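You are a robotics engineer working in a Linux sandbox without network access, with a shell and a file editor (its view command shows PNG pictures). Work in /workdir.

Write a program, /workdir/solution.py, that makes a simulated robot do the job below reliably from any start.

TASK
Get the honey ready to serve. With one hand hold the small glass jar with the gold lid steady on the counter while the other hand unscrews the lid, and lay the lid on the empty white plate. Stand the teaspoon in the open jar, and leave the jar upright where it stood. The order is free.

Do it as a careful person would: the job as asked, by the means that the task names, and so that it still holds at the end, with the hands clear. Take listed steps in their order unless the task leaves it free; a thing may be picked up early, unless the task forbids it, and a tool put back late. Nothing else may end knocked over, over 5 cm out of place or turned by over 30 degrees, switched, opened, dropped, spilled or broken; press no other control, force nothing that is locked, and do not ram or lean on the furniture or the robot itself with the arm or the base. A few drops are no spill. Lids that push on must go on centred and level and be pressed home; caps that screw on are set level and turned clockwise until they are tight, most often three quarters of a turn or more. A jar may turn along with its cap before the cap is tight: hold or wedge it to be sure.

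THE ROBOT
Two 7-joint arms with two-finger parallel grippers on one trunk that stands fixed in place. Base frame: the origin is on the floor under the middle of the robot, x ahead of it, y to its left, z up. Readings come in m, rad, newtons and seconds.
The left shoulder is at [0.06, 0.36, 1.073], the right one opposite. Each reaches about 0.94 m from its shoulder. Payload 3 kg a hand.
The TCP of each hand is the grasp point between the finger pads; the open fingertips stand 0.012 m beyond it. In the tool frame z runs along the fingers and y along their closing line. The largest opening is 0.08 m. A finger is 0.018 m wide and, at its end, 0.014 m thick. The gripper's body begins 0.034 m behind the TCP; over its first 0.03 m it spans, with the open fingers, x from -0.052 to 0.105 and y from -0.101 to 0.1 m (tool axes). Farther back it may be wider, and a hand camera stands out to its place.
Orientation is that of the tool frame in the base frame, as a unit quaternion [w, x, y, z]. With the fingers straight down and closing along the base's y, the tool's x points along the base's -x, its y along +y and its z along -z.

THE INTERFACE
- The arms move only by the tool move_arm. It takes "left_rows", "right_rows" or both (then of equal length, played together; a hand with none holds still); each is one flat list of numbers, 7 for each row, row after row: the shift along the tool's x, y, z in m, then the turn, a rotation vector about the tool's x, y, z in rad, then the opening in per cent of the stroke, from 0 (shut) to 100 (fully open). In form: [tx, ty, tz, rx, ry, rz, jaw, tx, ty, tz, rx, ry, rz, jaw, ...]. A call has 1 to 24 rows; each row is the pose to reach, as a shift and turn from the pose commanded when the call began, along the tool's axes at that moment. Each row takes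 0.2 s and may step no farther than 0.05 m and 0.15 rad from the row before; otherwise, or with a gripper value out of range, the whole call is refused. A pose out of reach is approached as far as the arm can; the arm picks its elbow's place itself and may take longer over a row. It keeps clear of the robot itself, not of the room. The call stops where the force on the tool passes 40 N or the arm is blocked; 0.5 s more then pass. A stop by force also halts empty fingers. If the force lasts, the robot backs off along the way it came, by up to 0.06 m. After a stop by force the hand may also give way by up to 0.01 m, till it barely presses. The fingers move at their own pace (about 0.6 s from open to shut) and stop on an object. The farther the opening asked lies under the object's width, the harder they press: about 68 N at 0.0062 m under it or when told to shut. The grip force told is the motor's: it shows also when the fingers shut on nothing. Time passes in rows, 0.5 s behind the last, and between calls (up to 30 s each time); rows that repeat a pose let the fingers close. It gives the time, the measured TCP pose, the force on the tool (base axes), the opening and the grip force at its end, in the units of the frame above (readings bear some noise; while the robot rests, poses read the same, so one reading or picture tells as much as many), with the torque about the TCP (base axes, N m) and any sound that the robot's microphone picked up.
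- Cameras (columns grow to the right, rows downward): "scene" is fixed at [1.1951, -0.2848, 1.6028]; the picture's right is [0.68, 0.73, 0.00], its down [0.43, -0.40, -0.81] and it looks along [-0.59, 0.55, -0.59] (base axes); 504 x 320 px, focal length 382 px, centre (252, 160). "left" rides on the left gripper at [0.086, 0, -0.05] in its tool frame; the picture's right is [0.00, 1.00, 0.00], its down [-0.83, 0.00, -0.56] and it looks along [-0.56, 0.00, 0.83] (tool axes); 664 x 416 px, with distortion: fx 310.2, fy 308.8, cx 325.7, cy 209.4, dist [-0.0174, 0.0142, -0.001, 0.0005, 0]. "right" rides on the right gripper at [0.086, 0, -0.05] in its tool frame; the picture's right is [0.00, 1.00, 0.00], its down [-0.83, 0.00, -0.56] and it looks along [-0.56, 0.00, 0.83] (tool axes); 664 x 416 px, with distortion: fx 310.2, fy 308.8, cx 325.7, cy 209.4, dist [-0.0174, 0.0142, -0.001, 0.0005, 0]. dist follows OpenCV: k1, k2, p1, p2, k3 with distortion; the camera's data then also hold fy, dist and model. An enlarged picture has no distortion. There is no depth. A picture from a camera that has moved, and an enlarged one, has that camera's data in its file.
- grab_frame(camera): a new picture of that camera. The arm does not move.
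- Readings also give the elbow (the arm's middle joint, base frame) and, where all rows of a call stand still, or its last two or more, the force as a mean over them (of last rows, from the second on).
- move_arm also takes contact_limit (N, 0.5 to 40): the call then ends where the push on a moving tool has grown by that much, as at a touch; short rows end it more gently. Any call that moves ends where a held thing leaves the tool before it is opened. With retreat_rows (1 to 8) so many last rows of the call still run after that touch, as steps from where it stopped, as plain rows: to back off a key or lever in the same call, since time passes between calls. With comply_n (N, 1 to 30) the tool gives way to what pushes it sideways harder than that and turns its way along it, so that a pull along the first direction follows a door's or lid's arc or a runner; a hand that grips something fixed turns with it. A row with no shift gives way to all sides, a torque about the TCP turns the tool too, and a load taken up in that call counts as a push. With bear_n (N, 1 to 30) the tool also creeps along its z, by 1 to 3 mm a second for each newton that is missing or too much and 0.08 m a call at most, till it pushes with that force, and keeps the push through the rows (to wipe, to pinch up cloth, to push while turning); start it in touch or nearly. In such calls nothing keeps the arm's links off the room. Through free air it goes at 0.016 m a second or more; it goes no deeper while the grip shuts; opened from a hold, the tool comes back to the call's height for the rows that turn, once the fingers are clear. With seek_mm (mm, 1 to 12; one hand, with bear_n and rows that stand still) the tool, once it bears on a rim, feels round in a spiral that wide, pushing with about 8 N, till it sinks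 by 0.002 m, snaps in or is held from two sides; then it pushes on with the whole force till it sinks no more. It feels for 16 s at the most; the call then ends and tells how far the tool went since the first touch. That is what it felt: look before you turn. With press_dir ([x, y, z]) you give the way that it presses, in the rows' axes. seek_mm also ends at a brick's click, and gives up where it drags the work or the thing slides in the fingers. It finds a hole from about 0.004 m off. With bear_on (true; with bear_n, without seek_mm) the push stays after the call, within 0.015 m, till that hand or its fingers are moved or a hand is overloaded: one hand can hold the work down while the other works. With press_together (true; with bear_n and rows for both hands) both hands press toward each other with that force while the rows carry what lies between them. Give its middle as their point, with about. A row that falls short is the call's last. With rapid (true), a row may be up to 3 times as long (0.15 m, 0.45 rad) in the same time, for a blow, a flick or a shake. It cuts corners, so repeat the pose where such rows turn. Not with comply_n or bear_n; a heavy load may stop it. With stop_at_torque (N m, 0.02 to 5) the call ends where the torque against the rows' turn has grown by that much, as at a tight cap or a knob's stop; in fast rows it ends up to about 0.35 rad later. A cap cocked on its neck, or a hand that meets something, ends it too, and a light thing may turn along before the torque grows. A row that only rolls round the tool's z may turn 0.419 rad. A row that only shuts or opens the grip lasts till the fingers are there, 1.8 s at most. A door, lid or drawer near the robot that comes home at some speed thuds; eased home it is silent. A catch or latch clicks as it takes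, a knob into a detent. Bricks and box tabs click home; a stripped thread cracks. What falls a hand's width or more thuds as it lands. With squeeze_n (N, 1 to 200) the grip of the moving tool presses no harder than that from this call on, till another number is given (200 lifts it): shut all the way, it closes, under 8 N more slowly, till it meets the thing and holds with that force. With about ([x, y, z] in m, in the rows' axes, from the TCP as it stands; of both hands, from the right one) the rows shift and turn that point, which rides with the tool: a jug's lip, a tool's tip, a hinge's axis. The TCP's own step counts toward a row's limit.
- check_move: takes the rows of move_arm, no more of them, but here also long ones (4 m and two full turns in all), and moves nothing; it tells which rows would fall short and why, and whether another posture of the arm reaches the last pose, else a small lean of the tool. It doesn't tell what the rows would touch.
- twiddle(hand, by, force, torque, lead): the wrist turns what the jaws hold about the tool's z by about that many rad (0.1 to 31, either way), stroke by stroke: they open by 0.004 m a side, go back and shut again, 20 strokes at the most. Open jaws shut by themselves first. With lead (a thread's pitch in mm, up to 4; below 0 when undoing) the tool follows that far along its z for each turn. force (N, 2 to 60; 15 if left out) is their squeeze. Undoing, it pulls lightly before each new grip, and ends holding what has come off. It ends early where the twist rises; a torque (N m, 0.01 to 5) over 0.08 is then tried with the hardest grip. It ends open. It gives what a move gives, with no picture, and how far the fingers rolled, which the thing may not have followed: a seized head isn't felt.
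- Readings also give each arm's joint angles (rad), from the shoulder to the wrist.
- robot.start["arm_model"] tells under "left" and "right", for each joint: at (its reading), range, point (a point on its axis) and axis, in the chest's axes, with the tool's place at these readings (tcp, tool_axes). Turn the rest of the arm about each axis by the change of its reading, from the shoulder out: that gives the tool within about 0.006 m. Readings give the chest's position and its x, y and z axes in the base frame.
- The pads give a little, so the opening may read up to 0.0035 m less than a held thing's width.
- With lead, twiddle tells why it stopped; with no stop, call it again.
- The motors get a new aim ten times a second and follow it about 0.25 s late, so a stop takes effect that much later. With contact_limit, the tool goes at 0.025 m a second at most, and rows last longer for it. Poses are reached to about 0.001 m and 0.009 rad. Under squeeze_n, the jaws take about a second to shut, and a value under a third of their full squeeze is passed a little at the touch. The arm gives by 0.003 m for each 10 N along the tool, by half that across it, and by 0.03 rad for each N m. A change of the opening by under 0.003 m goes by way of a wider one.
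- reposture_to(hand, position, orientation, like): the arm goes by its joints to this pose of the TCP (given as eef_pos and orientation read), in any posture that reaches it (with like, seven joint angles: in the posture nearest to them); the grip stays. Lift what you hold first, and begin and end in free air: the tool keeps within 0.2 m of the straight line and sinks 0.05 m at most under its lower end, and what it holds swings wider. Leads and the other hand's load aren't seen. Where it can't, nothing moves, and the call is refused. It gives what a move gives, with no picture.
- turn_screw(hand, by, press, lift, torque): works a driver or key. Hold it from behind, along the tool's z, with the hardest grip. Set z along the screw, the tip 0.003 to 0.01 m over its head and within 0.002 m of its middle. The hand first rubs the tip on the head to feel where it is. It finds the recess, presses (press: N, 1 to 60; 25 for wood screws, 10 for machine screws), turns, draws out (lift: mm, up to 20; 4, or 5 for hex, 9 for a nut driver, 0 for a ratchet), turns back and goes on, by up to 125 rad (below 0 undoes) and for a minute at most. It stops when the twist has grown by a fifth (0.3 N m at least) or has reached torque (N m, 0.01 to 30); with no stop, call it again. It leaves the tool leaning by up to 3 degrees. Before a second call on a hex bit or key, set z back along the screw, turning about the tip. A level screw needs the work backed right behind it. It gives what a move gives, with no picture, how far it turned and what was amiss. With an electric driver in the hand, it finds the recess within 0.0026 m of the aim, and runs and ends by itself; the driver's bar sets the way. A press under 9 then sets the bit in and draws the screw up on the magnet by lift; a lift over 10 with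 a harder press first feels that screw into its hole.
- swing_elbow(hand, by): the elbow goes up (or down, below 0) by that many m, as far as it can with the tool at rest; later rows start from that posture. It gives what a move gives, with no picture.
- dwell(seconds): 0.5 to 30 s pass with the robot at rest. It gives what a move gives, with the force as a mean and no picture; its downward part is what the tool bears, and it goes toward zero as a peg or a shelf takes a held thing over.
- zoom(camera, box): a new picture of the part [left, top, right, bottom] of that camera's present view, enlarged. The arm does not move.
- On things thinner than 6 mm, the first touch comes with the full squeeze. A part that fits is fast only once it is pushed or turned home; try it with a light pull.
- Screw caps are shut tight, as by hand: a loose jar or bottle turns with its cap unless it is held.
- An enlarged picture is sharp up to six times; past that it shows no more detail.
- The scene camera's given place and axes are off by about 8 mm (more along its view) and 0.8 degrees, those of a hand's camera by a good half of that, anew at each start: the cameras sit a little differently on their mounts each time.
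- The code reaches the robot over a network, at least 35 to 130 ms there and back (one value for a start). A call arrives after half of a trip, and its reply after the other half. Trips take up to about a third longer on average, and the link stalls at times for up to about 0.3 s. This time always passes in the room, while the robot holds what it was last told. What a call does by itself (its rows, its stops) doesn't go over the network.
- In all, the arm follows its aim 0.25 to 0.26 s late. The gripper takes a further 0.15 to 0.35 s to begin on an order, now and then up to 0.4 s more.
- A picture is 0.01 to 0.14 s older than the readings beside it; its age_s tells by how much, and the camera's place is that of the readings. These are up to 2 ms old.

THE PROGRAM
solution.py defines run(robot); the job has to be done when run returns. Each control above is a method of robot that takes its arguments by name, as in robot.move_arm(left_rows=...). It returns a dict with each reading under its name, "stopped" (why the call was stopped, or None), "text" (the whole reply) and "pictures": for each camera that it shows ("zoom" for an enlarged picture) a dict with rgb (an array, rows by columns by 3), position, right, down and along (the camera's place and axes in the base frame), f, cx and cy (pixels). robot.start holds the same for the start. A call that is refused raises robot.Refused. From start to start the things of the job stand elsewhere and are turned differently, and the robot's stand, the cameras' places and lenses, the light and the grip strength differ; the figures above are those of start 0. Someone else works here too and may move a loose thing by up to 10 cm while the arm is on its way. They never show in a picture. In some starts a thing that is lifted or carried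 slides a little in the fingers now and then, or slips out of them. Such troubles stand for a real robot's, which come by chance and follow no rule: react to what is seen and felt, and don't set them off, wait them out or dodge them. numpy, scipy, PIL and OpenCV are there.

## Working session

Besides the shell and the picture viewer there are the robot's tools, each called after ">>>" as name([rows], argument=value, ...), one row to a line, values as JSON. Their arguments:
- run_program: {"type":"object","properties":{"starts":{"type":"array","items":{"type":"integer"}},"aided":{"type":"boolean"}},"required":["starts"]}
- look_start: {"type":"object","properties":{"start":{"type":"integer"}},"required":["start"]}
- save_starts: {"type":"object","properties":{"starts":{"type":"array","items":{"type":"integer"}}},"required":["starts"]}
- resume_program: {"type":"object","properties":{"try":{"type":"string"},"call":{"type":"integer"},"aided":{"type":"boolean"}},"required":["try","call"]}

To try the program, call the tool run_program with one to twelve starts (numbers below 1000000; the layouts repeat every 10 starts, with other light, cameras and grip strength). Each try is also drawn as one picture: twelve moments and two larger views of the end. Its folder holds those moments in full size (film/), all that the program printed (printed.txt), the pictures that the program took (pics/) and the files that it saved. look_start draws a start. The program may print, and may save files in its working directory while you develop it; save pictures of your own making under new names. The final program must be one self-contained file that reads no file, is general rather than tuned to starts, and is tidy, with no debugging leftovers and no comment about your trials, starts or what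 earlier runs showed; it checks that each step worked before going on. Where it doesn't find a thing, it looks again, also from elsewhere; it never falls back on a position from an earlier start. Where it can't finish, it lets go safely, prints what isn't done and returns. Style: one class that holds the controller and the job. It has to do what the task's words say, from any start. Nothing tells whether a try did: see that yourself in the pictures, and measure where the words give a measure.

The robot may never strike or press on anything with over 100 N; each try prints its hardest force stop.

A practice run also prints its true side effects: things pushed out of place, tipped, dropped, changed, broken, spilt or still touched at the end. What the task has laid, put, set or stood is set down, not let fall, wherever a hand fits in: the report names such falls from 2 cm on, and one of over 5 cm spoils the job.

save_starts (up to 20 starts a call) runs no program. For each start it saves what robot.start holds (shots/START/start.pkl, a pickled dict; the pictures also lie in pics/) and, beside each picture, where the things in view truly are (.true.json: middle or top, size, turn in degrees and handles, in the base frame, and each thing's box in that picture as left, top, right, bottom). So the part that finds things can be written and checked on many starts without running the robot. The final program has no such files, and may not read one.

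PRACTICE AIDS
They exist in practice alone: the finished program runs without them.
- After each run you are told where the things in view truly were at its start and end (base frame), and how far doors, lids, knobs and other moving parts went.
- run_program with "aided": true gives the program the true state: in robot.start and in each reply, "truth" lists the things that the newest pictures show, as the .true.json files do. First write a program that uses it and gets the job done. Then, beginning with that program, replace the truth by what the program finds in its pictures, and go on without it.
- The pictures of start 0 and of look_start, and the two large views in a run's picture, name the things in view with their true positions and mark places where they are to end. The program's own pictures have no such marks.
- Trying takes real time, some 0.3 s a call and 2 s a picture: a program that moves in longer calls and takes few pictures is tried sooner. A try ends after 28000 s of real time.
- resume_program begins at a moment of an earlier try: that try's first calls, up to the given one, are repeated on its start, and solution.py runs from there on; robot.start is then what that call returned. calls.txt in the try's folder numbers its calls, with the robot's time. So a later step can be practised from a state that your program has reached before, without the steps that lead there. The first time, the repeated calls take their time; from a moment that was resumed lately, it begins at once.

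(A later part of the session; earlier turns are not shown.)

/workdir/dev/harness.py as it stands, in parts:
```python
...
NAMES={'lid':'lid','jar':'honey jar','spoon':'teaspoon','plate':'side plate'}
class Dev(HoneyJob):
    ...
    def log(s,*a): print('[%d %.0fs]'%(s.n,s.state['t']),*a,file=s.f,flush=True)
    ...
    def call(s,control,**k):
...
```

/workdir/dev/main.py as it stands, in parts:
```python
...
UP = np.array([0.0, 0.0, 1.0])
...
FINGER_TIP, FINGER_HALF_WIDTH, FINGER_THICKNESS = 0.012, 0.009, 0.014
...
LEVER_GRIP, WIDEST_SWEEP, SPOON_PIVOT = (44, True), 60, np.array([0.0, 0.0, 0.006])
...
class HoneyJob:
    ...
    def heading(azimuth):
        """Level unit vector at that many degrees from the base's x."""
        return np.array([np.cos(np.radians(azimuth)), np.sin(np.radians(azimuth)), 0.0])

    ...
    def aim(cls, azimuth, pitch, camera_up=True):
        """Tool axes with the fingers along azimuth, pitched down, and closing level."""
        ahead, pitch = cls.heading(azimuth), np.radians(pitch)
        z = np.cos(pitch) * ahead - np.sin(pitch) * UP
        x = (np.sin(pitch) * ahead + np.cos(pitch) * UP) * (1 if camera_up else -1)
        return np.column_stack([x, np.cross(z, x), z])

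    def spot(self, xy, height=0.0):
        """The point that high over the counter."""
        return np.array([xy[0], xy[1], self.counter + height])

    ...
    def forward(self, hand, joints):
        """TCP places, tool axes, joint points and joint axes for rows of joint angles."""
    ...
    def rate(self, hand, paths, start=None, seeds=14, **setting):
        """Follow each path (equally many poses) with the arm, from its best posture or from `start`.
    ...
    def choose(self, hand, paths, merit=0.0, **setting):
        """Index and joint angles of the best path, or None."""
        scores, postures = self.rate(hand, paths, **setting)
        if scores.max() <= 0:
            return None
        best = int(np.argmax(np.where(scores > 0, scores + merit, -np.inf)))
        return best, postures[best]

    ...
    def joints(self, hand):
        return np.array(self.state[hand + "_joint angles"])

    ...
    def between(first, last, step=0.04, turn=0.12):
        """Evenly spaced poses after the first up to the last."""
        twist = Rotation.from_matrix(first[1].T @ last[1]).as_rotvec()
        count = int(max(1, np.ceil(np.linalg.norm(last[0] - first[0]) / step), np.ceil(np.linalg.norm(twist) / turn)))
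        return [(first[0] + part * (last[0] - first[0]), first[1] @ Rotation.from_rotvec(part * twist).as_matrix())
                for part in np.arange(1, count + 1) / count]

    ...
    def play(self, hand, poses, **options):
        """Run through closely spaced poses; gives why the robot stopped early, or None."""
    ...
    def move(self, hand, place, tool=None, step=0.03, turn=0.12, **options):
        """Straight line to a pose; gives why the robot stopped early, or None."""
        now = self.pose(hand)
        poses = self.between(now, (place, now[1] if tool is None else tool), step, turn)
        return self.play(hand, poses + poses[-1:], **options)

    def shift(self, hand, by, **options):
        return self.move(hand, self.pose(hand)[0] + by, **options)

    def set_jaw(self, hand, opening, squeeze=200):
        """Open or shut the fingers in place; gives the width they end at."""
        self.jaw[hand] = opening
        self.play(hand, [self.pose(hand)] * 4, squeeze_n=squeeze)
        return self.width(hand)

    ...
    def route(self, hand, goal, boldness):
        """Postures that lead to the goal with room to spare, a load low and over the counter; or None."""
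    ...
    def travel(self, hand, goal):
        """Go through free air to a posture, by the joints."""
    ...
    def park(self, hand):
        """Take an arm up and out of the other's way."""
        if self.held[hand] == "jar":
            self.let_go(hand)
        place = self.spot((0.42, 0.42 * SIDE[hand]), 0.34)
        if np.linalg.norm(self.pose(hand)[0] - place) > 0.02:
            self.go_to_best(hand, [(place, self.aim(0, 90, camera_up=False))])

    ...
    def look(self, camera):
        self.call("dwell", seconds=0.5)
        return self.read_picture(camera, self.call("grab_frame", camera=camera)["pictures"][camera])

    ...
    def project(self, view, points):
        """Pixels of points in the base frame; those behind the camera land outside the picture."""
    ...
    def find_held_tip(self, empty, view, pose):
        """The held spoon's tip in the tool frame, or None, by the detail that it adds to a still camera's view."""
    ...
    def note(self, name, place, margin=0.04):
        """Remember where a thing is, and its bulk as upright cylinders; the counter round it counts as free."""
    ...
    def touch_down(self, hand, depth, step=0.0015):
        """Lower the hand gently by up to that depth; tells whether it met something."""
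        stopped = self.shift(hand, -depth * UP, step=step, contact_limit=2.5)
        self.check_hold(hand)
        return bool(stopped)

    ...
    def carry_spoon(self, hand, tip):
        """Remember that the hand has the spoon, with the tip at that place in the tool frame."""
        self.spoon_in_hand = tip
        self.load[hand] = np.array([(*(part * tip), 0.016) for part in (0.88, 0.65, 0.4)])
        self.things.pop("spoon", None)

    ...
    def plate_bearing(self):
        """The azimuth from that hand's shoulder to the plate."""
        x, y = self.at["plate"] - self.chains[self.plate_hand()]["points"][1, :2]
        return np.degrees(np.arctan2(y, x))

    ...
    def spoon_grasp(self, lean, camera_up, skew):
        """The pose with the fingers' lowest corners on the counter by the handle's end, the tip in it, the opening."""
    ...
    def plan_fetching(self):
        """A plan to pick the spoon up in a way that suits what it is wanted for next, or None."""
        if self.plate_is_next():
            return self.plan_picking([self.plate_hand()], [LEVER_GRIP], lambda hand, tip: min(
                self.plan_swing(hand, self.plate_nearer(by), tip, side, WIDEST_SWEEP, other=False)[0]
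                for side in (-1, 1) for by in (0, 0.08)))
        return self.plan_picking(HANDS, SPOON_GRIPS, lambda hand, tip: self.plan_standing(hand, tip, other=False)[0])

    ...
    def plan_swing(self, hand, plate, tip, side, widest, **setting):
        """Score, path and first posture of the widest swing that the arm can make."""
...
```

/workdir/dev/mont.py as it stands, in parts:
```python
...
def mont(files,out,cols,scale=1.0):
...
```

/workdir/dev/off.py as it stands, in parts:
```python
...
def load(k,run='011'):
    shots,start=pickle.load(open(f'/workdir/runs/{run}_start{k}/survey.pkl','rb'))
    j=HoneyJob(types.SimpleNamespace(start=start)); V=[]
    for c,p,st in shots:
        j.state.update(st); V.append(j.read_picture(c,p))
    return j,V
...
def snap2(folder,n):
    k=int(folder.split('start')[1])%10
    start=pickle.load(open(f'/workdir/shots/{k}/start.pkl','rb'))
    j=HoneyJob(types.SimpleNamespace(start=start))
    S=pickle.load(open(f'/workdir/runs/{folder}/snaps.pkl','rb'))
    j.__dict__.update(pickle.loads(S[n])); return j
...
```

```bash
cd /workdir; cat src/30_camera.py; sed -n '/def find_held_tip/,/def spoon_in_jar/p' src/35_find.py; grep -n "def " src/35_find.py
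```

```text
    # ------------------------------------------------------------- cameras

    def read_picture(self, camera, picture):
        """A view: the picture, its camera's data and the balls of the robot that may hide things."""
        fingers = [self.pose(hand)[0] + self.pose(hand)[1] @ (0, side * (self.width(hand) / 2 + out), back)
                   for hand in HANDS for side in (-1, 1)
                   for out, back in ((0.006, 0.004), (0.008, -0.01), (0.014, -0.024), (0.018, -0.038))]
        centres, radii = zip(*(self.whole_arm(hand) for hand in HANDS), (fingers, np.full(len(fingers), 0.0135)))
        view = SimpleNamespace(
            camera=camera, rgb=np.ascontiguousarray(picture["rgb"]), position=np.array(picture["position"]),
            axes=np.column_stack([picture["right"], picture["down"], picture["along"]]),
            focal=np.array([picture["f"], picture.get("fy") or picture["f"]]),
            centre=np.array([picture["cx"], picture["cy"]]) - 0.5,
            lens=np.array(picture["dist"] if picture.get("dist") is not None else np.zeros(5), float))
        view.size = np.array(view.rgb.shape[1::-1])
        view.reach = self.sight_range(view, np.vstack(centres), np.concatenate(radii))
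        return view

    def sight_range(self, view, centres, radii):
        """How far each pixel sees before one of these balls is in the way."""
        coarse = view.size // 4
        pixels = (np.dstack(np.meshgrid(*map(np.arange, coarse))).reshape(-1, 2) + 0.5) * view.size / coarse
        eye, rays = self.rays(view, pixels)
        apart = np.linalg.norm(centres - eye, axis=1) > radii + 0.025
        away, radii = centres[apart] - eye, radii[apart]
        ranges = np.linalg.norm(away, axis=1)
        reach = np.where(rays @ away.T > np.sqrt(ranges ** 2 - radii ** 2), ranges, 9.0).min(axis=1)
        reach = cv2.erode(reach.reshape(coarse[::-1]).astype(np.float32), np.ones((3, 3)))
        return cv2.resize(reach, view.size.tolist(), interpolation=cv2.INTER_NEAREST)

    def look(self, camera):
        self.call("dwell", seconds=0.5)
        return self.read_picture(camera, self.call("grab_frame", camera=camera)["pictures"][camera])

    def look_closer(self, view, point, size):
        """An enlarged picture, about that many m high, round a point in a view just taken."""
        half = size / 2 * view.focal[0] / np.linalg.norm(point - view.position) * view.size / view.size[1]
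        half = np.minimum(half, view.size / 2)
        middle = np.clip(self.project(view, point), half, view.size - half)
        reply = self.call("zoom", camera=view.camera, box=[*(middle - half).tolist(), *(middle + half).tolist()])
        return self.read_picture(view.camera, reply["pictures"]["zoom"])

    def look_from_afar(self, place, size=0.34):
        return self.look_closer(self.look("scene"), self.spot(place), size)

    def eye(self, view):
        """Place and axes of a view's camera, corrected for how it sits on its mount."""
        mount = self.mounts[view.camera]
        return view.position + view.axes @ mount[:3], view.axes @ Rotation.from_rotvec(mount[3:]).as_matrix()

    def project(self, view, points):
        """Pixels of points in the base frame; those behind the camera land outside the picture."""
        eye, axes = self.eye(view)
        local = (np.asarray(points) - eye) @ axes
        x, y = np.moveaxis(np.clip(local[..., :2] / np.maximum(local[..., 2:], 1e-6), -1.6, 1.6), -1, 0)
        k1, k2, p1, p2, k3 = view.lens
        square = x * x + y * y
        radial = 1 + square * (k1 + square * (k2 + square * k3))
        bent = np.stack([x * radial + 2 * p1 * x * y + p2 * (square + 2 * x * x),
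                         y * radial + 2 * p2 * x * y + p1 * (square + 2 * y * y)], axis=-1)
        return np.where(square[..., None] < 2.4, bent * view.focal + view.centre, -1e4)

    def rays(self, view, pixels):
        """The camera's place and unit vectors from it through the pixels."""
        eye, axes = self.eye(view)
        flat = (np.asarray(pixels, float) - view.centre) / view.focal
        flat = cv2.undistortPoints(flat.reshape(-1, 1, 2), np.eye(3), view.lens)[:, 0]
        rays = np.column_stack([flat, np.ones(len(flat))]) @ axes.T
        return eye, rays / np.linalg.norm(rays, axis=1, keepdims=True)

    def on_level(self, view, pixels, height=0.0):
        """Where the pixels' rays meet the level that high over the counter."""
        eye, rays = self.rays(view, pixels)
        return eye + rays * ((self.counter + height - eye[2]) / np.minimum(rays[:, 2], -1e-3))[:, None]

    def grid(self, corner, size, cell, height=0.0):
        """Points of a level grid; rows run along y and columns along x."""
        x, y = np.meshgrid(*(start + np.arange(round(extent / cell)) * cell for start, extent in zip(corner, size)))
        return np.dstack([x, y, np.full_like(x, self.counter + height)])

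    def sample(self, view, image, points):
        """An image of this view at a grid of points, and which of them are in sight."""
        pixels = self.project(view, points).astype(np.float32)
        ranges = np.linalg.norm(points - view.position, axis=-1)
        return (cv2.remap(image, pixels, None, cv2.INTER_LINEAR, borderMode=cv2.BORDER_REPLICATE),
                cv2.remap(view.reach, pixels, None, cv2.INTER_NEAREST) > ranges)

    def coarseness(self, view, points):
        """About how much of the counter one pixel covers at these points, in m."""
        away = points - self.eye(view)[0]
        depth = np.maximum(away @ view.axes[:, 2], 1e-3)
        return depth / view.focal[0] * np.sqrt(depth / np.abs(away[..., 2]))

    def landmarks(self, view):
        """Pixels and descriptors of the specks on the counter, described as seen from above."""
        cell = 0.0015
        points = self.grid(AREA_CORNER, AREA_SIZE, cell)
        gray, seen = self.sample(view, cv2.cvtColor(view.rgb, cv2.COLOR_RGB2GRAY), points)
        seen = cv2.erode((seen & (self.coarseness(view, points) < 0.004)).astype(np.uint8), np.ones((9, 9)))
        sift = cv2.SIFT_create(2500, contrastThreshold=0.02)
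        specks = {speck.pt: cv2.KeyPoint(*speck.pt, speck.size, 0) for speck in sift.detect(gray, seen)}
        specks, descriptors = sift.compute(gray, list(specks.values()))
        if len(specks) < 2:
            return np.zeros((0, 2)), np.zeros((0, 128), np.float32)
        places = AREA_CORNER + (np.array([speck.pt for speck in specks]) - 0.25) * cell
        return self.project(view, np.column_stack([places, np.full(len(places), self.counter)])), descriptors

    def pair_up(self, views):
        """For each two views, the pixels in both of specks that they share."""
        pairs = []
        marks = [(view, *self.landmarks(view)) for view in views]
        for (first, pixels, looks), (second, others, other_looks) in itertools.combinations(marks, 2):
            if min(len(pixels), len(others)) < 12:
                continue
            found = np.array([(best.queryIdx, best.trainIdx) for best, rival
                              in cv2.BFMatcher().knnMatch(looks, other_looks, k=2)
                              if best.distance < 0.75 * rival.distance]).reshape(-1, 2)
            if len(found) >= 12:
                here, there = pixels[found[:, 0]], others[found[:, 1]]
                _, agree = cv2.estimateAffine2D(self.on_level(first, here)[:, :2] * 1000,
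                                                self.on_level(second, there)[:, :2] * 1000, ransacReprojThreshold=3)
                agree = np.flatnonzero(agree)
                if len(agree) >= 12:
                    agree = self.rng.permutation(agree)[:80]
                    pairs.append((first, here[agree], second, there[agree]))
        return pairs

    def calibrate(self, views):
        """Fit the counter's height and the cameras' mounts so that the views agree on the counter."""
        pairs = self.pair_up(views)
        if not pairs:
            raise Setback("the views have nothing in common")

        def misfit(values):
            self.counter = values[0]
            self.mounts = dict(zip(CAMERAS, values[1:].reshape(-1, 6)))
            errors = [values[1:] / np.tile([0.005] * 3 + [0.01] * 3, len(CAMERAS))]
            for first, here, second, there in pairs:
                one, two = self.on_level(first, here), self.on_level(second, there)
                blur = np.hypot(self.coarseness(first, one), self.coarseness(second, two))
                errors.append(((one - two)[:, :2] / blur[:, None]).ravel())
            return np.concatenate(errors)

        start = np.concatenate([[self.counter]] + [self.mounts[camera] for camera in CAMERAS])
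        return misfit(least_squares(misfit, start, loss="soft_l1", x_scale=0.01).x)
    def find_held_tip(self, empty, view, pose):
        """The held spoon's tip in the tool frame, or None, by the detail that it adds to a still camera's view."""
        change = self.brightness(view) - self.brightness(empty)
        change = abs(self.blur(change, 0.8) - self.blur(change, 2.5))
        noise = np.percentile(change, 30) * 2
        change = np.clip((self.blur(change, 1.2) - noise) / (0.02 + noise), 0, 1)
        eye = pose[1].T @ (self.eye(view)[0] - pose[0])
        length = np.linalg.norm(self.spoon_in_hand - SPOON_PIVOT)
        back, across = np.meshgrid(np.arange(0, 0.077, 0.002), np.arange(-17, 18) * 0.002, indexing="ij")
        handle, fits = (back > BOWL_LENGTH) & (abs(across) < 0.011), []
        for angle in np.arctan2(*self.spoon_in_hand[::2]) + np.radians(np.arange(-70, 45)):
            way = np.array([np.sin(angle), 0, np.cos(angle)])
            aside = np.cross(way, eye - length * way)
            aside /= np.linalg.norm(aside)
            local = SPOON_PIVOT + (length - back)[..., None] * way + across[..., None] * aside
            strip, _ = self.sample(view, change, pose[0] + local @ pose[1].T)
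            bowl, halo, beside = (np.hypot((back - BOWL_LENGTH / 2) / (BOWL_LENGTH / 2 + out),
                                           across / (np.hypot(BOWL_WIDTH / 2 * aside[1], 0.005) + out)) < 1
                                  for out in (0.002, 0.007, 0.015))
            stands_out = strip[bowl].mean() - strip[beside & ~halo & ~handle].mean()
            goes_on = (strip * handle).max(axis=1)[handle.any(axis=1)].mean()
            fits.append((stands_out * goes_on, SPOON_PIVOT + length * way))
        score, tip = max(fits, key=lambda fit: fit[0])
        self.debug = score
        self.maps = change
        return tip if score > 0.3 else None

    def find(self, name, views, near=None):
        if name == "jar":
            return self.find_mouth(views, near) if self.jar_open else self.find_lid(views, LID_TOP, near)
        if name == "lid":
            return self.find_lid(views, LID_HEIGHT + PLATE_WELL / 2, near)
        return self.find_plate(views, near) if name == "plate" else self.find_spoon(views, near)
5:    def offsets(cell, reach):
11:    def blur(image, sigma):
15:    def mean_under(image, seen, stencil, share=0.6):
23:    def peak(scores, points):
30:    def brightness(view):
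34:    def yellowness(view):
39:    def window(self, near, reach, cell, height=0.0):
45:    def blend(self, views, points, measure):
56:    def map_counter(self, views):
74:    def find_lid(self, views, top, near=None):
89:        def fit(view):
103:    def find_plate(self, views, near=None):
108:        def speckle(view):
120:    def edge_marks(self, view, points, sigma, faint):
127:    def lengthwise(self, straight, slanted, azimuth):
132:    def rings(self, views, points, cell, radius):
142:    def find_mouth(self, views, near=None):
153:    def spoon_marks(self, view, points):
168:    def past_jar(self, view):
174:    def find_spoon(self, views, near=None):
187:        def fit(azimuth):
210:    def spoon_in_jar(self, view):
222:    def find_held_tip(self, empty, view, pose):
249:    def find(self, name, views, near=None):
```

```bash
cd /workdir; rm -f runs/056_*/views.pkl; df -h . | tail -1; ls -la runs/05[2-7]*/extra.pkl | awk '{print $5,$9}' | head -60; grep -h "held_tip" runs/05[5-7]*/log.txt | awk '{gsub(/[(),]/,""); if (($8-$12>18)||($8-$12<-8)) print}' | head -50; cat dev/mont.py
```

```text
/dev/vda        252G  3.6G   78G   5% /
5798486 runs/052_start41/extra.pkl
5798492 runs/052_start43/extra.pkl
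5798492 runs/052_start44/extra.pkl
5798492 runs/052_start45/extra.pkl
5798492 runs/052_start46/extra.pkl
5798492 runs/052_start47/extra.pkl
5798492 runs/052_start48/extra.pkl
5798487 runs/052_start49/extra.pkl
5798492 runs/052_start50/extra.pkl
7732827 runs/053_start53/extra.pkl
5798492 runs/053_start54/extra.pkl
5798486 runs/053_start55/extra.pkl
5798492 runs/053_start56/extra.pkl
7728230 runs/053_start57/extra.pkl
5 runs/053_start58/extra.pkl
5798487 runs/053_start59/extra.pkl
5798492 runs/053_start60/extra.pkl
5 runs/055_start62/extra.pkl
22592068 runs/055_start72/extra.pkl
29369594 runs/055_start82/extra.pkl
28390253 runs/055_start92/extra.pkl
45183829 runs/056_start112/extra.pkl
23871906 runs/056_start62/extra.pkl
35167782 runs/056_start72/extra.pkl
9037016 runs/056_start82/extra.pkl
33887956 runs/057_start112/extra.pkl
5 runs/057_start122/extra.pkl
45183825 runs/057_start82/extra.pkl
[160 248s]     held_tip expected 43.0 0.114 found 50.6 0.1134 true centre 26.9 0.0317 y 0.0005 score 0.63
[174 264s]     held_tip expected 50.6 0.1134 found 46.3 0.1137 true centre 27.5 0.0316 y 0.0004 score 0.51
[190 284s]     held_tip expected 46.3 0.1137 found 49.0 0.1135 true centre 20.7 0.0251 y 0.0002 score 0.36
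[248 386s]     held_tip expected 42.4 0.114 found 51.0 0.1134 true centre 22.2 0.0268 y 0.0 score 0.63
[122 192s]     held_tip expected 40.5 0.1142 found 77.5 0.1108 true centre 36.9 0.0499 y -0.0019 score 0.75
[205 273s]     held_tip expected 66.4 0.112 found 104.3 0.1081 true centre 57.6 0.042 y 0.0005 score 0.62
[400 733s]     held_tip expected 43.1 0.114 found 80.0 0.1106 true centre 38.3 0.0411 y -0.0001 score 0.73
[674 1153s]     held_tip expected 42.3 0.1141 found 48.0 0.1136 true centre 26.1 0.0333 y 0.0002 score 0.74
[691 1174s]     held_tip expected 48.0 0.1136 found 43.8 0.1139 true centre 24.4 0.0306 y 0.0001 score 0.69
[151 242s]     held_tip expected 48.7 0.1136 found 51.2 0.1133 true centre 32.1 0.034 y -0.0004 score 0.67
[167 261s]     held_tip expected 51.2 0.1133 found 48.9 0.1135 true centre 29.0 0.0309 y 0.0006 score 0.47
[183 281s]     held_tip expected 48.9 0.1135 found 49.5 0.1135 true centre 26.6 0.027 y 0.0001 score 0.53
[200 302s]     held_tip expected 49.5 0.1135 found 50.1 0.1134 true centre 22.7 0.024 y 0.0001 score 0.48
[217 324s]     held_tip expected 50.1 0.1134 found 54.5 0.1131 true centre 21.3 0.0235 y 0.0002 score 0.63
[232 343s]     held_tip expected 54.5 0.1131 found 53.0 0.1132 true centre 11.6 0.0195 y -0.0008 score 0.40
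[249 365s]     held_tip expected 53.0 0.1132 found 55.4 0.113 true centre 1.7 0.0171 y -0.0005 score 0.45
[266 386s]     held_tip expected 55.4 0.113 found 62.6 0.1123 true centre 1.4 0.0159 y 0.0005 score 0.42
[283 407s]     held_tip expected 62.6 0.1123 found 67.7 0.1118 true centre -13.8 0.0136 y 0.0003 score 0.54
[384 598s]     held_tip expected 40.5 0.1142 found 81.4 0.1104 true centre 35.5 0.0468 y -0.0006 score 0.84
[416 650s]     held_tip expected 40.5 0.1142 found 74.5 0.1111 true centre 36.5 0.0443 y -0.0022 score 0.69
[462 729s]     held_tip expected 40.5 0.1142 found 74.5 0.1111 true centre 30.6 0.0412 y -0.0 score 0.69
[528 848s]     held_tip expected 40.5 0.1142 found 81.4 0.1104 true centre 24.3 0.0466 y 0.0013 score 0.82
[642 1064s]     held_tip expected 40.5 0.1142 found 81.4 0.1104 true centre 34.1 0.0415 y -0.0013 score 0.79
import sys,cv2,numpy as np
def mont(files,out,cols,scale=1.0):
    ims=[cv2.imread(f) if isinstance(f,str) else f for f in files]
    h=max(i.shape[0] for i in ims); w=max(i.shape[1] for i in ims)
    rows=(len(ims)+cols-1)//cols
    M=np.zeros((rows*h,cols*w,3),np.uint8)
    for k,i in enumerate(ims):
        M[k//cols*h:k//cols*h+i.shape[0],k%cols*w:k%cols*w+i.shape[1]]=i
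    if scale!=1: M=cv2.resize(M,None,fx=scale,fy=scale,interpolation=cv2.INTER_AREA)
    cv2.imwrite(out,M)
if __name__=='__main__':
    mont(sys.argv[4:],sys.argv[1],int(sys.argv[2]),float(sys.argv[3]))
```

```bash
cd /workdir/dev; cat > t65.py <<'EOF'
from off import *
ims=[]
for f,ns in (('056_start112',(83,122,180)),('056_start72',(205,267)),('057_start82',(82,266,384,416))):
    S=pickle.load(open(f'../runs/{f}/snaps.pkl','rb')); j=snap2(f,max(S))
    for e in pickle.load(open(f'../runs/{f}/extra.pkl','rb')):
        if e[0]=='tip' and e[1] in ns:
            _,n,empty,view,pose,exp,true=e; j.spoon_in_hand=exp
            tip=j.find_held_tip(empty,view,pose)
            im=view.rgb[...,::-1].copy()
            for p,c in ((exp,(255,0,0)),(tip,(0,0,255)),(true,(0,255,0)),(SPOON_PIVOT,(0,255,255))):
                cv2.circle(im,tuple(np.rint(j.project(view,pose[0]+pose[1]@p)).astype(int).tolist()),3,c,1)
            cv2.putText(im,f'{f} {n}',(5,15),0,0.5,(0,0,255),1); ims.append(im)
mont(ims,'m.png',3)
EOF
python t65.py
```

```text
(no output)
```

View /workdir/dev/m.png

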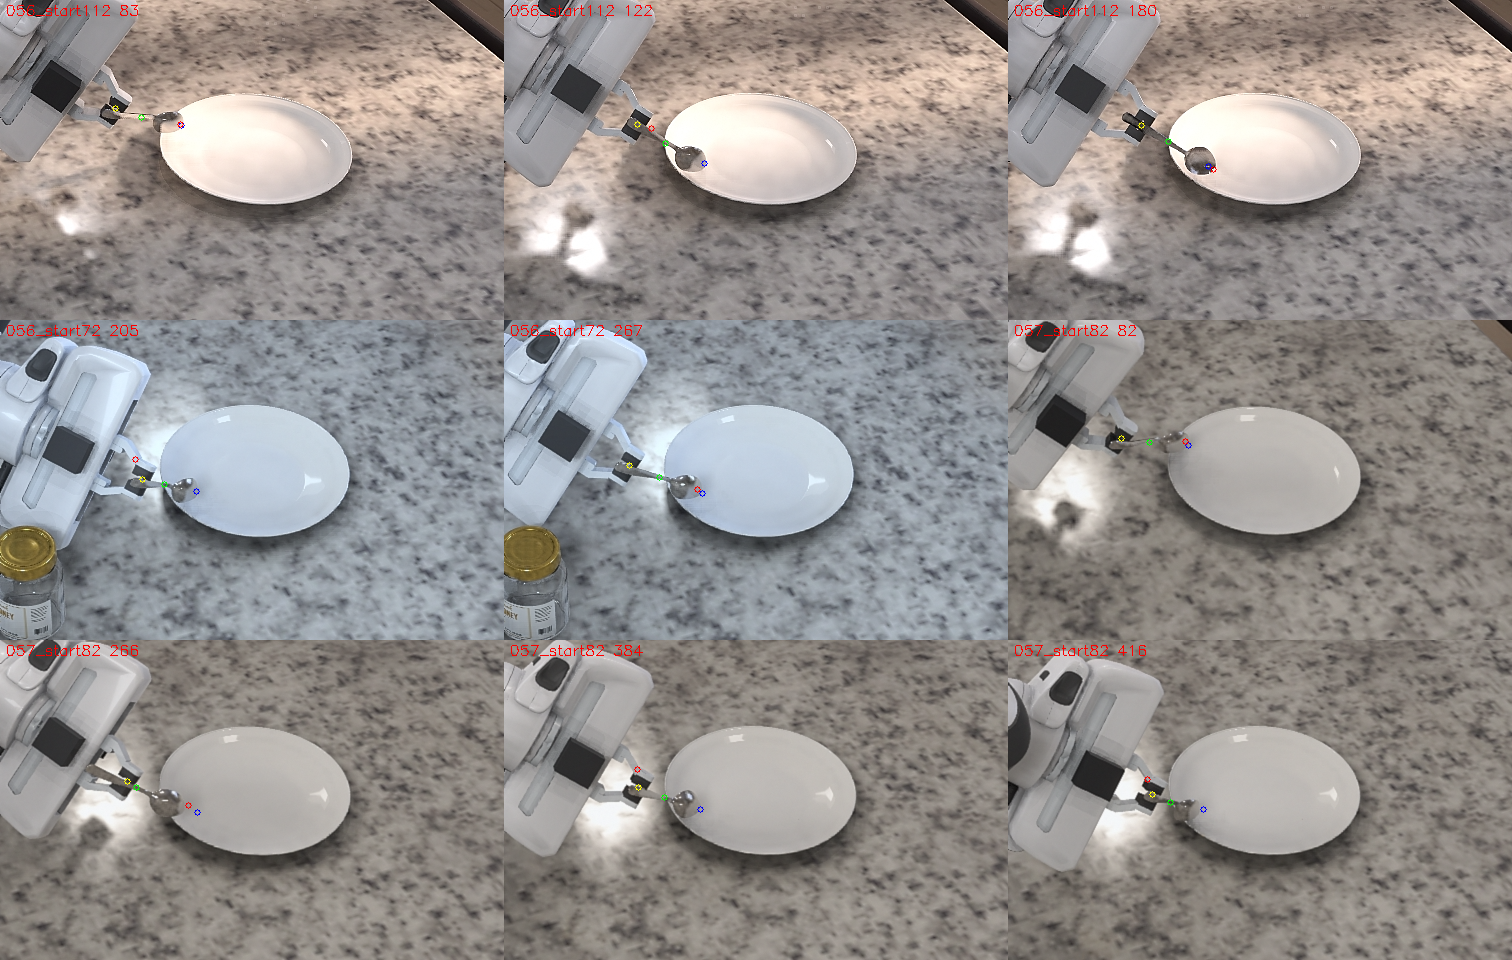

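```bash
cd /workdir; grep -A4 "plan_swing 2.4" runs/056_start82/log.txt | cut -c1-200 | head -8; grep -A6 "plan_swing 2.49" runs/057_start82/log.txt | cut -c1-200 | head; cat dev/faults.py | head -30
cat > dev/x1.py <<'EOF'
from harness import *
def prep(robot):
    j=Dev(robot); j.counter=0.925; j.bare[:]=True; j.front=0.45
    j.look('scene')
    for n,t in NAMES.items():
        if n in('jar','plate'): j.note(n,j.T[t][0][:2].copy())
    j.note('spoon',np.array([*j.T['teaspoon'][0][:2],j.T['teaspoon'][1]]))
    return j
def rake(j,hand,point,h,pitch,force,dist,jaw=0.0):
    x,y=point-j.chains[hand]['points'][1,:2]; az=np.degrees(np.arctan2(y,x)); tool=j.aim(az,pitch)
    place=j.spot(point,h)-tool@np.array([-FINGER_HALF_WIDTH,0,FINGER_TIP])
    c=j.choose(hand,[[(place+0.08*UP,tool),(place,tool),(place-dist*j.heading(az),tool)]],touching=('plate','spoon','counter'),jaw=0)
    j.log('RAKE',point,pitch,force,c is not None)
    j.travel(hand,c[1][0]); j.set_jaw(hand,jaw)
    j.move(hand,place+0.015*UP,step=0.01); j.touch_down(hand,0.03)
    j.call('grab_frame',camera='scene')
    if force:
        p,t=j.pose(hand)
        j.play(hand,[(p,t)]*8+j.between((p,t),(p-dist*j.heading(az),t),0.005)[:16],bear_n=force,press_dir=(-t.T@UP).tolist())
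    j.call('grab_frame',camera='scene')
    j.shift(hand,0.06*UP,step=0.005); j.call('grab_frame',camera='scene')
def run(robot):
    j=prep(robot)
    for r,force in ((0.085,6),(0.085,12),(0.06,8),(0.04,10)):
        p=j.T['side plate'][0][:2]; j.note('plate',p.copy()); b=j.plate_bearing()
        rake(j,'left',p-r*j.heading(b)[:2],0.015,42,force,0.03)
    j.park('left')
    for along,force in ((0.048,4),(0,4),(-0.05,4)):
        s,yaw,_=j.T['teaspoon']; rake(j,'right',s[:2]+along*j.heading(yaw)[:2],0.008,42,force,0.04)
EOF
cat > solution.py <<'EOF'
import sys; sys.path.insert(0,'/workdir/dev')
from x1 import run
EOF
```

```text
[82 136s]     plan_swing 2.4 [32. 25. 32.] turned 0
[83 137s] move_arm left {} p [0.9551 0.2215 1.0174] F [0.2, 0.4, 0.3] T [0.03, 0.02, 0.01] w 0.0072 clr [0.086 0.004] 
[83 137s]    TRUTH teaspoon [0.993 0.225 0.993] 18.0 74
[84 141s] move_arm left {'contact_limit': 8} p [0.9727 0.2339 0.9952] F [-0.3, -2.0, 3.5] T [0.03, -0.33, -0.08] w 0.0072 clr [ 0.084 -0.016] 
[84 141s]    TRUTH side plate [1.095 0.183 0.935] 84.0 0
[82 160s]     plan_swing 2.49 [28. 35. 32.] turned 0
[83 162s] move_arm left {} p [0.9593 0.2053 1.0164] F [-0.6, -0.4, -0.2] T [0.0, 0.02, 0.0] w 0.0072 clr [0.106 0.004] 
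[83 162s]    TRUTH teaspoon [0.998 0.216 0.989] 27.0 76
[84 165s] move_arm left {'contact_limit': 2.5} p [0.9591 0.2051 1.0051] F [0.4, 0.2, 0.6] T [0.0, -0.02, -0.08] w 0.0072 clr [ 0.095 -0.009] ['stopped in row 11 (left hand): the force on the tool chan
[84 165s]    TRUTH teaspoon [0.998 0.216 0.979] 26.0 75
[85 167s] move_arm left {'contact_limit': 6} p [0.9736 0.2198 1.0019] F [0.0, -1.2, 1.8] T [-0.01, -0.19, -0.06] w 0.0072 clr [ 0.088 -0.011] 
[85 167s]    TRUTH side plate [1.109 0.194 0.935] 106.0 0
from harness import *
JARS=[(0.588,0.189),(0.809,0.253),(0.844,0.137),(0.602,0.001),(0.575,-0.026),(0.611,0.183),(0.57,-0.165),(0.615,0),(0.732,0.244),(0.925,0.08)]
def layout(j):
    p=j.T.get('honey jar',j.T.get('lid'))[0][:2]
    return int(np.argmin(np.linalg.norm(np.array(JARS)-p,axis=1)))
def once(cond,act,count=1):
    st={'n':0}
    def fault(s,c,k):
        if cond(s,c,k):
            st['n']+=1
            if st['n']==count: s.log('FAULT',act.__name__); act(s)
    return fault
def drop(name):
    def dropping(s):
        h=s.holder_of(name)
        s.robot.move_arm(**{h+'_rows':[0,0,0,0,0,0,100]*5})
        if name=='jar': return s.state.update(s.robot.move_arm(**{h+'_rows':[0,0,0,0,0,0,0]*4}))
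        s.state.update(s.robot.move_arm(**{h+'_rows':[0,0,0,0,0,0,0]*4}))
    return dropping
def offset(**by):
    def offsetting(s):
        for n,d in by.items():
            bare=s.bare.copy(); s.note(n,s.at[n]+d)
    return offsetting
def both(*fs):
    def fault(s,c,k):
        for f in fs: f(s,c,k)
    return fault
def in_step(tag,control=None,**kw):
    return lambda s,c,k: s.tag==tag and (control is None or c==control) and all(k.get(a)==b for a,b in kw.items())
```

>>> run_program(starts=[0], aided=true)

```text
start 0: the program ran to its end; ended at 132 s after 71 calls; force stops 0; side effects: none; picture: runs/058_start0/film.png
truly, at the start (base frame, m): honey jar middle [0.588, 0.189, 0.973], turned 48.0 degrees; side plate middle [0.951, 0.407, 0.935], turned -27.0 degrees; teaspoon middle [0.651, 0.026, 0.932], turned 31.0 degrees; honey jar top [0.588, 0.189, 0.929], turned 48.0 degrees; lid middle [0.588, 0.189, 1.017], turned 48.0 degrees
truly, at the end (base frame, m): honey jar middle [0.588, 0.189, 0.973], turned 48.0 degrees; side plate middle [0.927, 0.406, 0.935], turned -26.0 degrees; teaspoon middle [0.571, -0.018, 0.932], turned 34.0 degrees; honey jar top [0.588, 0.189, 0.929], turned 48.0 degrees; lid middle [0.588, 0.189, 1.017], turned 48.0 degrees
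truly, parts that move: middle unit top drawer slides from 0 (shut) to 480 (open) mm: 0 at the start, 0 to 0 on the way, 0 at the end
```

```bash
cd /workdir; grep -v reposture runs/058_start0/log.txt | cut -c1-220
```

```text
[0 0s]    TRUTH honey jar [0.588 0.189 0.973] 48.0 0
[0 0s]    TRUTH side plate [0.951 0.407 0.935] -27.0 0
[0 0s]    TRUTH teaspoon [0.651 0.026 0.932] 31.0 0
[0 0s]    TRUTH lid [0.588 0.189 1.017] 48.0 0
[2 1s] RAKE [0.8661 0.4025] 42 6 True
[5 9s] move_arm left {'squeeze_n': 200} p [0.8629 0.4025 1.0345] F [0.0, -0.1, 0.3] T [0.0, 0.0, -0.01] w 0.0003 clr [0.08  0.079] 
[6 11s] move_arm left {} p [0.8631 0.4018 0.9699] F [0.5, 0.9, 0.5] T [0.02, 0.02, 0.02] w 0.0003 clr [0.056 0.013] 
[7 14s] move_arm left {'contact_limit': 2.5} p [0.8634 0.4018 0.954 ] F [0.0, 0.5, -0.2] T [0.01, 0.04, 0.0] w 0.0003 clr [ 0.042 -0.002] ['stopped in row 13 (left hand): the force on the tool changed by as muc']
[9 18s] move_arm left {'bear_n': 6} p [0.8329 0.4013 0.9428] F [0.4, -0.5, 0.8] T [0.04, 0.01, -0.05] w 0.0003 clr [0.03  0.006] 
[9 18s]    TRUTH side plate [0.949 0.407 0.935] -27.0 0
[11 22s] move_arm left {} p [0.8327 0.3999 1.0032] F [-0.2, 0.4, -0.2] T [0.03, 0.0, 0.01] w 0.0003 clr [0.056 0.05 ] 
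[12 22s] RAKE [0.8641 0.4025] 42 12 True
[14 24s] move_arm left {'squeeze_n': 200} p [0.8611 0.4018 1.0346] F [0.2, -0.1, -1.0] T [0.01, 0.04, 0.0] w 0.0003 clr [0.08  0.079] 
[15 26s] move_arm left {} p [0.861  0.4024 0.9696] F [0.4, 0.5, -0.5] T [0.01, -0.01, -0.01] w 0.0003 clr [0.056 0.015] 
[16 30s] move_arm left {'contact_limit': 2.5} p [0.8613 0.4029 0.954 ] F [0.8, 0.6, 1.2] T [-0.04, -0.02, 0.01] w 0.0003 clr [ 0.038 -0.002] ['stopped in row 14 (left hand): the force on the tool changed by as muc']
[18 33s] move_arm left {'bear_n': 12} p [0.8322 0.4018 0.9398] F [2.4, -0.3, 5.3] T [-0.01, -0.01, -0.02] w 0.0003 clr [0.021 0.004] 
[20 37s] move_arm left {} p [0.8304 0.402  0.9958] F [0.8, 0.3, -0.9] T [0.02, 0.01, -0.06] w 0.0003 clr [0.06  0.044] 
[21 37s] RAKE [0.8881 0.4038] 42 8 True
[23 40s] move_arm left {'squeeze_n': 200} p [0.8854 0.4035 1.0347] F [0.0, 0.1, -0.6] T [-0.04, 0.0, 0.01] w 0.0003 clr [0.089 0.079] 
[24 42s] move_arm left {} p [0.8839 0.4039 0.9699] F [0.5, 0.1, 0.1] T [0.01, 0.05, -0.01] w 0.0003 clr [0.058 0.012] 
[25 46s] move_arm left {'contact_limit': 2.5} p [0.8842 0.4038 0.946 ] F [0.1, 0.6, 0.7] T [0.0, -0.01, 0.0] w 0.0003 clr [ 0.035 -0.01 ] ['stopped in row 20 (left hand): the force on the tool changed by as muc']
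[27 50s] move_arm left {'bear_n': 8} p [0.8562 0.4019 0.9418] F [2.7, 0.0, 5.7] T [0.02, -0.02, 0.04] w 0.0003 clr [ 0.029 -0.011] 
[27 50s]    TRUTH side plate [0.927 0.405 0.946] -27.0 13
[29 54s] move_arm left {} p [0.8546 0.4014 0.997 ] F [0.0, -0.2, -0.2] T [0.01, 0.0, -0.04] w 0.0003 clr [0.06  0.042] 
[29 54s]    TRUTH side plate [0.929 0.406 0.935] -26.0 0
[30 54s] RAKE [0.8891 0.4039] 42 10 True
[32 56s] move_arm left {'squeeze_n': 200} p [0.8861 0.4037 1.0349] F [0.0, 0.0, 0.3] T [0.01, 0.0, -0.04] w 0.0003 clr [0.091 0.078] 
[33 58s] move_arm left {} p [0.8858 0.4036 0.9696] F [0.0, 0.5, 0.1] T [-0.03, -0.01, 0.01] w 0.0003 clr [0.055 0.012] 
[34 63s] move_arm left {'contact_limit': 2.5} p [0.8863 0.4038 0.9461] F [-0.5, -0.3, -0.8] T [-0.01, 0.01, 0.0] w 0.0003 clr [ 0.032 -0.01 ] ['stopped in row 19 (left hand): the force on the tool changed by as muc']
[36 66s] move_arm left {'bear_n': 10} p [0.8564 0.4027 0.9452] F [-0.7, 0.0, 9.0] T [-0.03, 0.0, 0.0] w 0.0003 clr [ 0.027 -0.011] 
[36 66s]    TRUTH side plate [0.927 0.406 0.937] -26.0 3
[38 70s] move_arm left {} p [0.8574 0.4018 0.9995] F [0.2, 0.2, -0.6] T [0.02, -0.01, 0.0] w 0.0003 clr [0.067 0.044] 
[38 70s]    TRUTH side plate [0.927 0.406 0.935] -26.0 0
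[41 76s] RAKE [0.6921 0.0507] 42 4 True
[45 85s] move_arm right {'squeeze_n': 200} p [0.6898 0.0492 1.0277] F [0.0, 0.0, 0.4] T [0.03, 0.01, 0.02] w 0.0 clr [0.118 0.055] 
[46 88s] move_arm right {} p [0.6888 0.0494 0.962 ] F [-0.4, 0.6, 0.1] T [0.01, 0.04, -0.01] w 0.0 clr [0.05  0.011] 
[47 91s] move_arm right {'contact_limit': 2.5} p [0.6904 0.0493 0.9498] F [-0.5, 0.2, 0.7] T [0.07, -0.02, 0.03] w 0.0 clr [ 0.037 -0.001] ['stopped in row 12 (right hand): the force on the tool changed by as mu']
[47 91s]    TRUTH teaspoon [0.651 0.026 0.933] 31.0 2
[49 95s] move_arm right {'bear_n': 4} p [0.6568 0.0276 0.9492] F [0.8, 1.0, 3.9] T [-0.03, -0.01, 0.0] w 0.0 clr [ 0.036 -0.001] 
[49 95s]    TRUTH teaspoon [0.618 0.004 0.934] 31.0 4
[51 98s] move_arm right {} p [0.6564 0.0268 1.006 ] F [-0.4, 0.9, -0.9] T [-0.02, -0.01, 0.01] w 0.0 clr [0.092 0.055] 
[51 98s]    TRUTH teaspoon [0.617 0.004 0.932] 31.0 0
[52 98s] RAKE [0.617 0.004] 42 4 True
[55 103s] move_arm right {'squeeze_n': 200} p [0.6147 0.0025 1.0274] F [0.2, 0.5, 0.7] T [0.02, 0.0, 0.02] w 0.0 clr [0.109 0.076] 
[56 105s] move_arm right {} p [0.6148 0.0009 0.9618] F [0.7, -0.7, -0.1] T [0.01, 0.0, 0.02] w 0.0 clr [0.088 0.012] 
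[57 108s] move_arm right {'contact_limit': 2.5} p [0.6151 0.0023 0.9513] F [0.7, 0.7, 0.8] T [0.0, -0.02, -0.03] w 0.0 clr [0.077 0.001] ['stopped in row 10 (right hand): the force on the tool changed by as mu']
[59 112s] move_arm right {'bear_n': 4} p [ 0.5814 -0.0189  0.9509] F [1.2, 0.9, 3.7] T [0.05, -0.02, 0.0] w 0.0 clr [0.077 0.006] 
[59 112s]    TRUTH teaspoon [ 0.585 -0.015  0.932] 31.0 4
[61 115s] move_arm right {} p [ 0.5817 -0.0187  1.0091] F [0.0, 0.4, 0.4] T [-0.02, 0.01, 0.0] w 0.0 clr [0.135 0.06 ] 
[62 115s] RAKE [ 0.5421 -0.0418] 42 4 True
[64 118s] move_arm right {'squeeze_n': 200} p [ 0.5398 -0.0431  1.0277] F [0.9, -0.1, -0.9] T [0.0, -0.03, -0.01] w 0.0 clr [0.154 0.092] 
[65 120s] move_arm right {} p [ 0.5394 -0.0433  0.9627] F [-0.3, 0.7, -0.3] T [0.01, -0.02, 0.01] w 0.0 clr [0.089 0.027] 
[66 124s] move_arm right {'contact_limit': 2.5} p [ 0.5395 -0.0435  0.9424] F [-0.2, -0.1, 0.0] T [0.01, 0.01, 0.0] w 0.0 clr [0.068 0.006] ['stopped in row 16 (right hand): the force on the tool changed by as mu']
[66 124s]    TRUTH teaspoon [ 0.585 -0.015  0.932] 31.0 0
[68 128s] move_arm right {'bear_n': 4} p [ 0.5067 -0.0663  0.9402] F [-1.2, -0.3, -0.7] T [-0.01, 0.02, -0.01] w 0.0 clr [0.065 0.004] 
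[68 128s]    TRUTH teaspoon [ 0.571 -0.018  0.932] 34.0 13
[70 132s] move_arm right {} p [ 0.5065 -0.0653  0.9995] F [0.3, -0.4, -0.1] T [0.01, 0.0, 0.0] w 0.0 clr [0.125 0.063] 
```

```bash
cd /workdir/dev; cat > t66.py <<'EOF'
from off import *
j=snap2('057_start122',59); print(j.at)
j.state['right_joint angles']=j.choose('right',[[(j.spot((0.42,-0.42),0.34),j.aim(0,90,False))]],other=False)[1][0]
for k in range(3):
    hand,grip,post=j.plan_fetching()
    place,tool,tip,op=j.spoon_grasp(*grip)
    sc,po=j.rate(hand,[[(place+0.06*UP,tool)]],start=post,touching=('spoon','counter'))
    print(hand,grip,post.round(2),po[0,0].round(2))
j.state['left_joint angles']=po[0,0]; j.held['left']='spoon'; j.jaw['left']=0; th=j.things['spoon']; j.carry_spoon('left',tip)
for side in (1,-1,1,-1):
    s,path,q=j.plan_swing('left',j.at['plate'],tip,side,30); print(side,round(s,2),q.round(2),path[0][0].round(3))
    c=j.route('left',q,0.2)
    if c is not None:
        Q=np.vstack([np.linspace(a,b,5)[1:] for a,b in zip(c,c[1:])]); P,T,_,_=j.forward('left',Q)
        print('   route',len(c),'\n',(P+T@j.load['left'][-1,:3]).T.round(2))
    line=j.between((place+0.06*UP,tool),path[0],0.04,0.25)
    sc,pp=j.rate('left',[line],start=j.joints('left')); print('   straight',sc,pp[0,-1].round(2))
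EOF
python t66.py
```

```text
{'jar': array([ 0.6811, -0.2404]), 'plate': array([1.112, 0.196]), 'spoon': array([  0.676,  -0.07 , 307.   ])}
left (44, True, 0) [0.55 0.2  0.08 2.05 1.37 0.22 1.57] [0.61 0.39 0.04 1.93 1.15 0.2  1.78]
left (44, True, 0) [ 1.03  0.22 -0.43  2.04  1.46  0.3   1.54] [ 1.03  0.43 -0.44  1.9   1.37  0.34  1.69]
left (44, True, 0) [0.55 0.2  0.08 2.05 1.37 0.22 1.57] [0.6  0.39 0.05 1.93 1.15 0.2  1.78]
1 2.25 [-0.34  0.74  0.63  1.68  0.03 -0.11 -1.85] [0.861 0.221 1.033]
   route 4 
 [[ 0.68  0.68  0.69  0.69  0.72  0.75  0.79  0.84  0.85  0.87  0.88  0.9 ]
 [-0.07 -0.08 -0.08 -0.08 -0.04  0.    0.06  0.11  0.14  0.17  0.2   0.24]
 [ 1.02  1.04  1.06  1.08  1.07  1.05  1.05  1.07  1.05  1.03  1.02  1.01]]
   straight [-1.] [0. 0. 0. 0. 0. 0. 0.]
-1 2.26 [-0.66  1.04  1.1   1.69 -0.23 -0.07 -1.81] [0.848 0.183 1.041]
   route 4 
 [[ 0.69  0.69  0.71  0.73  0.76  0.79  0.82  0.85  0.86  0.87  0.88  0.88]
 [-0.07 -0.05 -0.03  0.    0.03  0.06  0.09  0.13  0.14  0.16  0.17  0.19]
 [ 1.01  1.02  1.04  1.06  1.06  1.06  1.08  1.11  1.08  1.06  1.04  1.01]]
   straight [-1.] [0. 0. 0. 0. 0. 0. 0.]
1 2.16 [ 0.04  0.6   0.16  1.54  1.4   0.31 -3.02] [0.855 0.235 1.033]
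   route 4 
 [[ 0.68  0.68  0.68  0.69  0.71  0.74  0.78  0.82  0.84  0.86  0.88  0.89]
 [-0.07 -0.07 -0.06 -0.05 -0.02  0.03  0.08  0.13  0.16  0.19  0.22  0.24]
 [ 1.02  1.04  1.07  1.09  1.08  1.08  1.08  1.09  1.07  1.05  1.03  1.01]]
   straight [-1.] [0. 0. 0. 0. 0. 0. 0.]
-1 2.25 [-0.45  0.87  0.84  1.68 -0.2  -0.22 -1.56] [0.851 0.169 1.041]
   route 4 
 [[ 0.7   0.72  0.74  0.77  0.79  0.81  0.83  0.85  0.86  0.87  0.88  0.89]
 [-0.05 -0.03  0.    0.04  0.06  0.09  0.12  0.15  0.15  0.16  0.17  0.18]
 [ 1.01  1.02  1.03  1.05  1.04  1.05  1.06  1.07  1.05  1.04  1.03  1.01]]
   straight [-1.] [0. 0. 0. 0. 0. 0. 0.]
```

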